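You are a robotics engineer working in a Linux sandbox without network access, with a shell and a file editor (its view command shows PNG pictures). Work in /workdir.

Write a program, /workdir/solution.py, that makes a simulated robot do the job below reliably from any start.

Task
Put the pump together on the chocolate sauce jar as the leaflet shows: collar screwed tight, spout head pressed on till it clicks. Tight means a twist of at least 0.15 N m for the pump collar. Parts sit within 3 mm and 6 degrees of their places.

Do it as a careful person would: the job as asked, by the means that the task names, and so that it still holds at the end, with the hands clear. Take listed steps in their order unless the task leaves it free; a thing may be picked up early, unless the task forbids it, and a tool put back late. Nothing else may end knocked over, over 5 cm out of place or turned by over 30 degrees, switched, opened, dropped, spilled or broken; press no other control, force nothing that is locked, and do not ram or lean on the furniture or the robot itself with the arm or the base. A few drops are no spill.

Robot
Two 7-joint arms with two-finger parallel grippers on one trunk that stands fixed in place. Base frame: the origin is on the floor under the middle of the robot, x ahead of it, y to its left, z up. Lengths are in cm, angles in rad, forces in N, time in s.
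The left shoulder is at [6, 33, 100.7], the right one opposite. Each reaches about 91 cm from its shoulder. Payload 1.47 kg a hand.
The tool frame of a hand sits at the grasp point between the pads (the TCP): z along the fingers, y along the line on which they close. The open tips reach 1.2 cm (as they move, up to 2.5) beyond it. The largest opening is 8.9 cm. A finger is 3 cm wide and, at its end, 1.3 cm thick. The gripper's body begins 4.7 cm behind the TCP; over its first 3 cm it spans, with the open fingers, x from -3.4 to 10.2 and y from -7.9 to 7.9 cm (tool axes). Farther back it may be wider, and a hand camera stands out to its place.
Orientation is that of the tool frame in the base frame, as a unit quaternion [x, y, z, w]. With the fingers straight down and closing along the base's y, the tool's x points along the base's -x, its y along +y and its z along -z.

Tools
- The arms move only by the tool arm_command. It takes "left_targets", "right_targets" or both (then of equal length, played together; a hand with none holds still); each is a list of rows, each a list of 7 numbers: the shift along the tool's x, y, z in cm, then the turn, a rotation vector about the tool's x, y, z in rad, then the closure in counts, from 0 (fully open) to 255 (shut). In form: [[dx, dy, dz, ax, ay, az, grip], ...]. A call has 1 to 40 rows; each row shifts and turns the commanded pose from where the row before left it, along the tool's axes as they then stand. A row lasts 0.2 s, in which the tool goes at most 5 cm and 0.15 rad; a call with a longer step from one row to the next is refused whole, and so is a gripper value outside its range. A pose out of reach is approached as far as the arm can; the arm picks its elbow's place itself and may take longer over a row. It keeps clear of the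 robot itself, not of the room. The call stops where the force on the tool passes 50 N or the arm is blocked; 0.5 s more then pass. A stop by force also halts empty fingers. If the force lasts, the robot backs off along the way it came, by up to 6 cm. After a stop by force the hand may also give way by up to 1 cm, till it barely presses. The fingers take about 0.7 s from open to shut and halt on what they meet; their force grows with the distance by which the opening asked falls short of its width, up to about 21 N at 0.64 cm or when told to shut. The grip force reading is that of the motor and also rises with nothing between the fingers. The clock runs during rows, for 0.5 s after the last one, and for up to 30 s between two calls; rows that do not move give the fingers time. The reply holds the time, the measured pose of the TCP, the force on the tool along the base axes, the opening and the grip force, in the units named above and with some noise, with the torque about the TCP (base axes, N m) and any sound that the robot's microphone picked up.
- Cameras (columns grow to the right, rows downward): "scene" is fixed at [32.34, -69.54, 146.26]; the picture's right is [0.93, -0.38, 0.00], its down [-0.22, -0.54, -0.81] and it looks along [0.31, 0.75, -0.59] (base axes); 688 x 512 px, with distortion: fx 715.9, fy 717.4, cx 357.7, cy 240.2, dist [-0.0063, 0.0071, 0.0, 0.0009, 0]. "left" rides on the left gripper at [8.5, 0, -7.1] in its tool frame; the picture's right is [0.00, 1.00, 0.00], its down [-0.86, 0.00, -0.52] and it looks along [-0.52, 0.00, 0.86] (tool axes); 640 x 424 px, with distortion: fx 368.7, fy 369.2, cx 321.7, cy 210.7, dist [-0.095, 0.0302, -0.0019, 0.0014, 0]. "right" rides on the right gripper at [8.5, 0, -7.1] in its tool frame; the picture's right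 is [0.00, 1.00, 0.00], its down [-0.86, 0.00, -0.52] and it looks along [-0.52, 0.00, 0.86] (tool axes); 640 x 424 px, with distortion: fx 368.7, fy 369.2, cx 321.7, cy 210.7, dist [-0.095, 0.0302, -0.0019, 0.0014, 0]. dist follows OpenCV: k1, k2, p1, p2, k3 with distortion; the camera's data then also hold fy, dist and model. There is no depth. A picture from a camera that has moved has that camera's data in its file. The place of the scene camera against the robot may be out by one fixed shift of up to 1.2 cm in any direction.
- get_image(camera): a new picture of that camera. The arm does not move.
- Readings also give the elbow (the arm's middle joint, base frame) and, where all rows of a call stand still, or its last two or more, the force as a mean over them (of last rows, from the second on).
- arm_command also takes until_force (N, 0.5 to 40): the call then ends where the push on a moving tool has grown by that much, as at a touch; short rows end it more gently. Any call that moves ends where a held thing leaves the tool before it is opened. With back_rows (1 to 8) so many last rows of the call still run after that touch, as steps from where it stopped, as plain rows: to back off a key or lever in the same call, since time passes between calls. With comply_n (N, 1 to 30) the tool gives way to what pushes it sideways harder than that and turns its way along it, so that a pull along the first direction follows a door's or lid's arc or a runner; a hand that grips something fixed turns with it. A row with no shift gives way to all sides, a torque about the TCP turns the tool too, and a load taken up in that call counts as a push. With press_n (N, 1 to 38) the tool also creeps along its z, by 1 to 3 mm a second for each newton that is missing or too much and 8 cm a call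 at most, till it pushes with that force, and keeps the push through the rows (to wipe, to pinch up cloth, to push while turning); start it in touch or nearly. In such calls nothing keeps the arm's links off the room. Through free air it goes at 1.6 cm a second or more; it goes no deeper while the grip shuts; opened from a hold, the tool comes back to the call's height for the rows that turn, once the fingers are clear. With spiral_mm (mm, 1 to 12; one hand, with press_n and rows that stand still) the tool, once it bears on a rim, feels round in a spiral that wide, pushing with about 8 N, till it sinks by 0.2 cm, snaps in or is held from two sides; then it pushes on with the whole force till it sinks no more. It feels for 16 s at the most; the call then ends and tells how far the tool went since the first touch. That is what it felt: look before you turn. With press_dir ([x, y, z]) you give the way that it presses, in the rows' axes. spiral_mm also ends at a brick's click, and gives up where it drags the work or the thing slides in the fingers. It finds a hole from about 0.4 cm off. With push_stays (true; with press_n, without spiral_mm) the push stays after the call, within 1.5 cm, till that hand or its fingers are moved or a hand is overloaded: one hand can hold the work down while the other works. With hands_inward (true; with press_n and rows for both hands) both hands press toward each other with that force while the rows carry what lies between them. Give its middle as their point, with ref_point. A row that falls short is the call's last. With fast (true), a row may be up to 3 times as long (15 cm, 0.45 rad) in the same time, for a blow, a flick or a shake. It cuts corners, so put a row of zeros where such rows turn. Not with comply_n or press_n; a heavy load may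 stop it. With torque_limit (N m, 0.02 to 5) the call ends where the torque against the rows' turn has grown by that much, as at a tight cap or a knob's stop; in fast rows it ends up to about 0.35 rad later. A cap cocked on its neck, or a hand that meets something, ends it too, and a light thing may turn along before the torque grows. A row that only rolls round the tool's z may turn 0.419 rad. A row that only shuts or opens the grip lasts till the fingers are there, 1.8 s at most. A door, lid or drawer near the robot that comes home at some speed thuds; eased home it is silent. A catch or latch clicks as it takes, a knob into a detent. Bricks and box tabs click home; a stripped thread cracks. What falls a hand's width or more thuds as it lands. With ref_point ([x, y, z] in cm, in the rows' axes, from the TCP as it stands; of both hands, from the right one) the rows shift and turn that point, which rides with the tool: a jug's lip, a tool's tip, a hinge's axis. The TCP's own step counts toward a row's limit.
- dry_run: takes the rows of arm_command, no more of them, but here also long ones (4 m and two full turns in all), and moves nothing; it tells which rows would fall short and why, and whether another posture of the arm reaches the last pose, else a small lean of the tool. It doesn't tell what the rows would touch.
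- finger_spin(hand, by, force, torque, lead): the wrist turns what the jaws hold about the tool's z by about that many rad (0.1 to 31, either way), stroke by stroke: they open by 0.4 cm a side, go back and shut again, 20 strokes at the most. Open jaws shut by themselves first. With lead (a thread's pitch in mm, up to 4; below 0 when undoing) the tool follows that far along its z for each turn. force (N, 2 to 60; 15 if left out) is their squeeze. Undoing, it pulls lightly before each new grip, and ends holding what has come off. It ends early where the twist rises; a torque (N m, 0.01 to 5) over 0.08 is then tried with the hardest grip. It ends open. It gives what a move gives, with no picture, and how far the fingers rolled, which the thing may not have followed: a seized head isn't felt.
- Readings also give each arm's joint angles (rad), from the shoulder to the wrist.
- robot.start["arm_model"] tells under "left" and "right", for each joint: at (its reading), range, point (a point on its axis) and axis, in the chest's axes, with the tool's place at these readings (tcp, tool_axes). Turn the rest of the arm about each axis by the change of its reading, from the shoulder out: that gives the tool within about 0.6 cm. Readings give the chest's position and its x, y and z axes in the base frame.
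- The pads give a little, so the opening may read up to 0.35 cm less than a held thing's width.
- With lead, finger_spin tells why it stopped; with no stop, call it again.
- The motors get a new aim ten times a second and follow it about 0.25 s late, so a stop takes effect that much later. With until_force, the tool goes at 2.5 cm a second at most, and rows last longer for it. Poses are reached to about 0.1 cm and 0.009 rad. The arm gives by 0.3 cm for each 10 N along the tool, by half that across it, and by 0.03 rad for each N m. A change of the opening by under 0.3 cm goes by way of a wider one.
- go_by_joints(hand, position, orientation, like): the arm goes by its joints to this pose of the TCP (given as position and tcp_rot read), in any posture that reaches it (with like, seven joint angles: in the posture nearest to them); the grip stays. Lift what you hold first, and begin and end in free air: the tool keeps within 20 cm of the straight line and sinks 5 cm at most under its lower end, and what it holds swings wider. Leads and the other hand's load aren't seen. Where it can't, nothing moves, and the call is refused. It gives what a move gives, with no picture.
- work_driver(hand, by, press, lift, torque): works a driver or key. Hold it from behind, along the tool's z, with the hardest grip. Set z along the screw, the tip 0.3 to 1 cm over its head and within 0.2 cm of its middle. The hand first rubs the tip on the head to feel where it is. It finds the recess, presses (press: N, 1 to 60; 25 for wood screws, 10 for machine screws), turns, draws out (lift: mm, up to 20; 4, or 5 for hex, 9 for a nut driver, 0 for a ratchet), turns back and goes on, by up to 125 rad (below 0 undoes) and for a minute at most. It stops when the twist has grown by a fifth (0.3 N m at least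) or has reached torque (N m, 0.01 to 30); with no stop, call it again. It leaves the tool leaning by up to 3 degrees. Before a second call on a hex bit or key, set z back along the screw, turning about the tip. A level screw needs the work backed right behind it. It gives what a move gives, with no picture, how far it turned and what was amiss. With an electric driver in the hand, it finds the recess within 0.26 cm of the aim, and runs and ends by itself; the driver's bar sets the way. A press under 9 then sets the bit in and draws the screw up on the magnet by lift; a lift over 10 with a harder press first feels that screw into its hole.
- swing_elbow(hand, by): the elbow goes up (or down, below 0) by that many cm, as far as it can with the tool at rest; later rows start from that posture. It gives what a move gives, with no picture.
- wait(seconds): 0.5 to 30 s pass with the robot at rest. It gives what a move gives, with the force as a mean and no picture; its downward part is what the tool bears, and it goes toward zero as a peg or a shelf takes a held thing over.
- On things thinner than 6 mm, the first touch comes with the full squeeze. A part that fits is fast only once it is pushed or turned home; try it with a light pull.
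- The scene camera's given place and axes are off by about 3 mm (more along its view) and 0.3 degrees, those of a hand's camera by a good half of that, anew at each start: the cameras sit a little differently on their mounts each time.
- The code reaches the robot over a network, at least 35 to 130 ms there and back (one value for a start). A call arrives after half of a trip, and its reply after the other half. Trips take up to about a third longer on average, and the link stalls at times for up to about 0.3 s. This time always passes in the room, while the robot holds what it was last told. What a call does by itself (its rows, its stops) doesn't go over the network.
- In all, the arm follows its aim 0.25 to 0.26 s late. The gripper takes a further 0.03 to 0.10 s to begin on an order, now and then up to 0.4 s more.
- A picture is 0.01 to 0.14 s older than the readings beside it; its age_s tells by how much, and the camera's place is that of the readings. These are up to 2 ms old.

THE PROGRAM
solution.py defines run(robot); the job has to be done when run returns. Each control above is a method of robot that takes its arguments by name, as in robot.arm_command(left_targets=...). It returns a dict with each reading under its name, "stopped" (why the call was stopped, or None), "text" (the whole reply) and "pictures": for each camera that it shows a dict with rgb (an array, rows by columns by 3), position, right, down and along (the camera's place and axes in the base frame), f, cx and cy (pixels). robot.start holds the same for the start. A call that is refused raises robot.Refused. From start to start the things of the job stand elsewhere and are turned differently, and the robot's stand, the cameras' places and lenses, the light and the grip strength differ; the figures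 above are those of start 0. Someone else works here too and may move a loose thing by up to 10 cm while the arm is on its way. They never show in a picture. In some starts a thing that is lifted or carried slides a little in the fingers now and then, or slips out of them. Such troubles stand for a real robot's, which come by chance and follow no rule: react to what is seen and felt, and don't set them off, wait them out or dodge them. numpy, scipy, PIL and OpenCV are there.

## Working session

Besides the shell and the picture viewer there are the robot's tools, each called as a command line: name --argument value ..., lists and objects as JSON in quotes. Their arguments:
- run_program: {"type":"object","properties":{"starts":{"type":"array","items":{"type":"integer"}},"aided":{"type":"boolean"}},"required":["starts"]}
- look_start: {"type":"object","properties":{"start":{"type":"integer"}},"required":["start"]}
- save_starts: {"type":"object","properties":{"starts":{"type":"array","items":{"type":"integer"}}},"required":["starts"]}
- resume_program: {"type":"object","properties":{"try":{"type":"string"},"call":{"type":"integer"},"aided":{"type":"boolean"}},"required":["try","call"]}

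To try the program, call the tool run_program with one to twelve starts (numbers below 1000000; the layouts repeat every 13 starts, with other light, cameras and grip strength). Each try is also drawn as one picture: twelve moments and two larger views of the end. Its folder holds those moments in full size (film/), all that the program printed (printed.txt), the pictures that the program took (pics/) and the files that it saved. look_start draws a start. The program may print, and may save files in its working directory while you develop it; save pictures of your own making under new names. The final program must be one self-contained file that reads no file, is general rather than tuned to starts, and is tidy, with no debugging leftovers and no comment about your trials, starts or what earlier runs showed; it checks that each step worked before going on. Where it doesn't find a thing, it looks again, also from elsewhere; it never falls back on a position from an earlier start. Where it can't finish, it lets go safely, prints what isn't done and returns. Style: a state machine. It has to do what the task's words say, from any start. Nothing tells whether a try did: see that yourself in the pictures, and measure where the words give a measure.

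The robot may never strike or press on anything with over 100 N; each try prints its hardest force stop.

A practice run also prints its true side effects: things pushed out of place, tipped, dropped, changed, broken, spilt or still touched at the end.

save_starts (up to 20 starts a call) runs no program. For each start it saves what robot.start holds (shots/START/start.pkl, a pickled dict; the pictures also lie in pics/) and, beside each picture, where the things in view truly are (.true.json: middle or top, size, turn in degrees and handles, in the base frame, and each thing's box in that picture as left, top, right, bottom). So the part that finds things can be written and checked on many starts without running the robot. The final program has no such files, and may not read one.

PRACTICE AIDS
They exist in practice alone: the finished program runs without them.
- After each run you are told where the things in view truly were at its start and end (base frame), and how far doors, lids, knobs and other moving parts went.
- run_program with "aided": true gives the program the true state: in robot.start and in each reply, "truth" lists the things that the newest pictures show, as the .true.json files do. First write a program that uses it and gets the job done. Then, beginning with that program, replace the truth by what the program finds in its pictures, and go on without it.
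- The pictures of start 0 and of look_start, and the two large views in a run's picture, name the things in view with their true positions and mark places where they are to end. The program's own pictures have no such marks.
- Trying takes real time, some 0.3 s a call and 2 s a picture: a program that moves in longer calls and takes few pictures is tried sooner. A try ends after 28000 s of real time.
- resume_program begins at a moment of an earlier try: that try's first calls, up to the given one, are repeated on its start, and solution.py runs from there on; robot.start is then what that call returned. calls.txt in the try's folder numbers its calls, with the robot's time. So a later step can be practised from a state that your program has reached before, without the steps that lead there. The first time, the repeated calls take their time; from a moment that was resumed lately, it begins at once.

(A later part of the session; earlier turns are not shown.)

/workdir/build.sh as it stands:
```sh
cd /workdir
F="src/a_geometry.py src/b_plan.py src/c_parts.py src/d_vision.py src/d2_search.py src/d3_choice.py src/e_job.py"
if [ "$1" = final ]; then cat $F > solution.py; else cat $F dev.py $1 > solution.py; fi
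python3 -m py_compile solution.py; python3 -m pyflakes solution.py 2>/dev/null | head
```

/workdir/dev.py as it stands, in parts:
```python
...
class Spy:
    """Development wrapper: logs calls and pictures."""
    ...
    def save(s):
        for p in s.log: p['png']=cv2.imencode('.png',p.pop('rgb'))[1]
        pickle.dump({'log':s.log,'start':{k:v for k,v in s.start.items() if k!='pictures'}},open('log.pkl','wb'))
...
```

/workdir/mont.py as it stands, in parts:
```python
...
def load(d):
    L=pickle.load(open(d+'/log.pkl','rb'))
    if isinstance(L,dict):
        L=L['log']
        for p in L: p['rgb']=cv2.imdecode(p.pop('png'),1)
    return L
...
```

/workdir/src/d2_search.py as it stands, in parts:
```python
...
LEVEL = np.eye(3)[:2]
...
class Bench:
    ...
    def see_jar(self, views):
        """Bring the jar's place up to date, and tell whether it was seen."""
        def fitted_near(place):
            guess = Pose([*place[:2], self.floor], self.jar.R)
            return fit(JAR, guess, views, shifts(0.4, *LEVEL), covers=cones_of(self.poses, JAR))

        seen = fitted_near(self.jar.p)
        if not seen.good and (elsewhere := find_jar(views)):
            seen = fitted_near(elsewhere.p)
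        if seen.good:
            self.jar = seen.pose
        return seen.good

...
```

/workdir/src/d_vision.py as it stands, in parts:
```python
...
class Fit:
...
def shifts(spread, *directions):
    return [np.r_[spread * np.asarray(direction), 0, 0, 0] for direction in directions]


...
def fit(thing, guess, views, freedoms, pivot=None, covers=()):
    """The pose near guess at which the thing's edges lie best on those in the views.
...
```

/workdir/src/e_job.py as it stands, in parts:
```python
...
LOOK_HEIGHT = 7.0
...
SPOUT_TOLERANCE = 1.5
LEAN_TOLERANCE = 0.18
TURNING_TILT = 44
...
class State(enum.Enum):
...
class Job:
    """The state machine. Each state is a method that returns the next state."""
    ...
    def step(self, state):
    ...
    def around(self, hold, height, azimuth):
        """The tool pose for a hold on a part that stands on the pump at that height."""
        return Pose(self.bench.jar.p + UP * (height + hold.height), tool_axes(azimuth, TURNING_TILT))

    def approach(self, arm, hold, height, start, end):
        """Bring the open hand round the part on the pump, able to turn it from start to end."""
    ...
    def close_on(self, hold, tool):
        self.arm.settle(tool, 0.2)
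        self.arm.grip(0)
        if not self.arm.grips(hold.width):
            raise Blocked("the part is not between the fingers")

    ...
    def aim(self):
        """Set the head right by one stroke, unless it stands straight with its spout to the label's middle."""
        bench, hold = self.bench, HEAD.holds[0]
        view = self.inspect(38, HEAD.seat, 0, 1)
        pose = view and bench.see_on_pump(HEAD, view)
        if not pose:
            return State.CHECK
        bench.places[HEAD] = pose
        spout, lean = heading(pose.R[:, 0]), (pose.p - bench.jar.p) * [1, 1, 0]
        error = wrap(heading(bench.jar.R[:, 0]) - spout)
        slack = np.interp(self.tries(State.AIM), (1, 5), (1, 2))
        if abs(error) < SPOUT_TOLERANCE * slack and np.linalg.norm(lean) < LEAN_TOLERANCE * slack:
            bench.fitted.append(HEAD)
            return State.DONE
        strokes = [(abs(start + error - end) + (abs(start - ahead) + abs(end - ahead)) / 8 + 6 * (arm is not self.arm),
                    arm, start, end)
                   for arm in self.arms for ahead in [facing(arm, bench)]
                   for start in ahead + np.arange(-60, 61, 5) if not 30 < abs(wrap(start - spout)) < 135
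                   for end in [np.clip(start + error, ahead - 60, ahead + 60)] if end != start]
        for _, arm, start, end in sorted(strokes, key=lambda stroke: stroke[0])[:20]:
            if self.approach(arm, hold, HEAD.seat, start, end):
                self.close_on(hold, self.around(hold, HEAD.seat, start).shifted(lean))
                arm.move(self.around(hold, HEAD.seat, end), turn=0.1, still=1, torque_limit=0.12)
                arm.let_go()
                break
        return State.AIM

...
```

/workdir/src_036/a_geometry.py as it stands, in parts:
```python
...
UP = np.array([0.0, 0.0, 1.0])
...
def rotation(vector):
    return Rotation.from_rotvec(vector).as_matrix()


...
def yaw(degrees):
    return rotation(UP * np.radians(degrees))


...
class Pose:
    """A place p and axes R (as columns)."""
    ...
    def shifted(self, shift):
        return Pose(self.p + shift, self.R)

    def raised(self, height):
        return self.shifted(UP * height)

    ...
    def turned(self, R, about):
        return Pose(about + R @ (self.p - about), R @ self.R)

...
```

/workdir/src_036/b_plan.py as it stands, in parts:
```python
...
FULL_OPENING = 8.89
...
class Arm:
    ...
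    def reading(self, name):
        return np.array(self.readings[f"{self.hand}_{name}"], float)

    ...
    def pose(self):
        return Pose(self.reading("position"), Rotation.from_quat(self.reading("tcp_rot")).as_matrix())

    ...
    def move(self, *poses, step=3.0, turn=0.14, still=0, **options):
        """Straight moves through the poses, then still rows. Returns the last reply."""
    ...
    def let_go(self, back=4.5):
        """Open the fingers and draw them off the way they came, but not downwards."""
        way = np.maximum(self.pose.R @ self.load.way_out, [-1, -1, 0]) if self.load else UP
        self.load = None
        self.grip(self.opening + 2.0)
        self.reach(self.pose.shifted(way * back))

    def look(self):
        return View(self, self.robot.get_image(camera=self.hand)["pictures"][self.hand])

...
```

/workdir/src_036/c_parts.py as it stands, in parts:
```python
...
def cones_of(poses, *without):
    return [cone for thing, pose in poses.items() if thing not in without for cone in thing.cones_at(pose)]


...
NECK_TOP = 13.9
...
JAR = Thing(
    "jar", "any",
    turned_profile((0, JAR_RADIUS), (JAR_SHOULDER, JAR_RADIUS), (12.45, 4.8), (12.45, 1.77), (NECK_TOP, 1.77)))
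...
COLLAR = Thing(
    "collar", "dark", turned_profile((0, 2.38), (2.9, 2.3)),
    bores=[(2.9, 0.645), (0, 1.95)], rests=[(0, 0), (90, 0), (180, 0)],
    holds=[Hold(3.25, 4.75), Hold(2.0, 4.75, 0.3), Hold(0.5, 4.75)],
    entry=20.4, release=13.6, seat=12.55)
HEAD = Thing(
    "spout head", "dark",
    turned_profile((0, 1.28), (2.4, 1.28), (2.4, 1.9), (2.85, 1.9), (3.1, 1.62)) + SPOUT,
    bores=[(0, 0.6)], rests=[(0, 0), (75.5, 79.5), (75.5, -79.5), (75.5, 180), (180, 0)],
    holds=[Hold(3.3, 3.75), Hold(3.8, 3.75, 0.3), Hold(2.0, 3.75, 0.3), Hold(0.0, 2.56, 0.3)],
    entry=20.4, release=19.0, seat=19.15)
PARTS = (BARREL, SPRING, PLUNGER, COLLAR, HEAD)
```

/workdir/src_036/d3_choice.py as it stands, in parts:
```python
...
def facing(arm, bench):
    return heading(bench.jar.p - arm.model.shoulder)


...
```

```bash
cd /workdir && python3 - <<'E'
def sub(f,a,b):
    p='src/'+f if '/' not in f else f; s=open(p).read(); assert s.count(a)==1,(f,a,s.count(a)); open(p,'w').write(s.replace(a,b))
sub('d2_search.py','''        """Bring the jar's place up to date, and tell whether it was seen."""
''','''        """Bring the jar's place up to date, and tell whether enough of it was seen."""
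''')
sub('d2_search.py','''            return fit(JAR, guess, views, shifts(0.4, *LEVEL), covers=cones_of(self.poses, JAR))
''','''            found = fit(JAR, guess, views, shifts(0.4, *LEVEL), covers=cones_of(self.poses, JAR))
            return found if sum(trace.outline.sum() for trace in found.traces) > 35 else Fit(guess)
''')
sub('e_job.py','LEAN_TOLERANCE = 0.18','LEAN_TOLERANCE = 0.2')
E
cat > resume.py <<'E'

# practice only: carry on from a logged moment
import json,os
def run(robot):
    global SPY,JOB
    import io,contextlib
    C=json.load(open('/workdir/resume.json')); D=pickle.load(open('/workdir/runs/%s/log.pkl'%C['try'],'rb'))
    robot.start={**D['start'],**robot.start}; snap=[l for l in D['log'] if l['call']<=C['call']+C.get('ahead',0)][-1]['job']; BY={p.name:p for p in PARTS}
    SPY=spy=Spy(robot); out=io.StringIO(); JOB=job=Job(spy); b=job.bench; job.calibrated=True
    b.jar=Pose(*snap['jar']); b.fitted=list(PARTS[:snap['fitted']]); b.places={BY[k]:Pose(*v) for k,v in snap['places'].items()}
    for a in job.arms: a.mount_error=snap['mount'][a.hand]; a.closure=int(255*(1-a.opening/FULL_OPENING))
    job.arm=job.arms[C['hand']=='right']
    with contextlib.redirect_stdout(out):
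        try:
            state=State[C['state']]
            while state is not State.DONE and len(b.fitted)<C.get('until',9): state=job.step(state)
            exec(C.get('then',''),globals(),locals())
        except Exception: print(traceback.format_exc())
    open('trace.txt','w').write(out.getvalue()); spy.save()
    print(' '.join(PATH)); print(*[l[:150] for l in out.getvalue().split('\n') if any(k in l for k in C['show'])],sep='\n')
E
bash build.sh resume.py; echo '{"try":"036_start104","call":432,"hand":"left","state":"AIM","show":["see_on_pump","Error","torque"],"then":"job.arm.note(spy.wait(seconds=30),None) if 0 else spy.r.wait(seconds=30); b.fitted.pop(); b.see_on_pump(HEAD,job.arm.look())"}' > resume.json; grep -n "STATE CHECK collar" runs/036_start110/trace.txt
```

```text
320:STATE CHECK collar call 248
443:STATE CHECK collar call 362
```

resume_program --try "036_start104" --call 432 --aided true

```text
start 104: the program ran to its end; ended at 766 s after 15 calls; force stops 0; side effects: none; picture: runs/037_start104/film.png
truly, at the start (base frame, cm): pump barrel middle [67.7, -9.6, 76.3], turned 143.0 degrees; pump spring middle [55.9, 9.7, 76.8], turned -17.0 degrees; pump plunger middle [62.5, 20.0, 79.0], turned -90.0 degrees; pump collar middle [73.6, -24.6, 76.2], turned -16.0 degrees; spout head middle [56.0, 3.3, 76.3], turned -75.0 degrees; chocolate sauce jar middle [69.5, 6.0, 81.7], turned -90.0 degrees
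truly, at the end (base frame, cm): pump plunger middle [70.2, 6.1, 90.9], turned -125.0 degrees; pump collar middle [70.2, 6.1, 88.8], turned 2.0 degrees; spout head middle [68.0, 6.4, 95.4], turned -97.0 degrees; chocolate sauce jar middle [70.2, 6.1, 81.7], turned -96.0 degrees; sauce pump board middle [73.5, 6.0, 76.1], turned -90.0 degrees; rental dock case middle [98.5, 6.0, 132.8], turned -90.0 degrees
aim aim
  > see_on_pump spout head proud -0.01 ERR [-0.1  -0.05  0.11] tilt 0/4 yaw 172/172 cpu 7.5
  #8 t=723.0 arm_c l 2 {'torque_limit': 0.12} [70.2   6.05 97.33] az -22.2 tilt 43.7 F [-1.2, -0.7, 0.9] M [0.04, 0.08, 0.0] w 3.71 27.6
  > see_on_pump spout head proud -0.01 ERR [-0.07 -0.02  0.11] tilt 0/4 yaw 173/173 cpu 7.1
  > see_on_pump spout head proud -0.01 ERR [-0.07 -0.02  0.11] tilt 0/4 yaw 173/173 cpu 5.3
```

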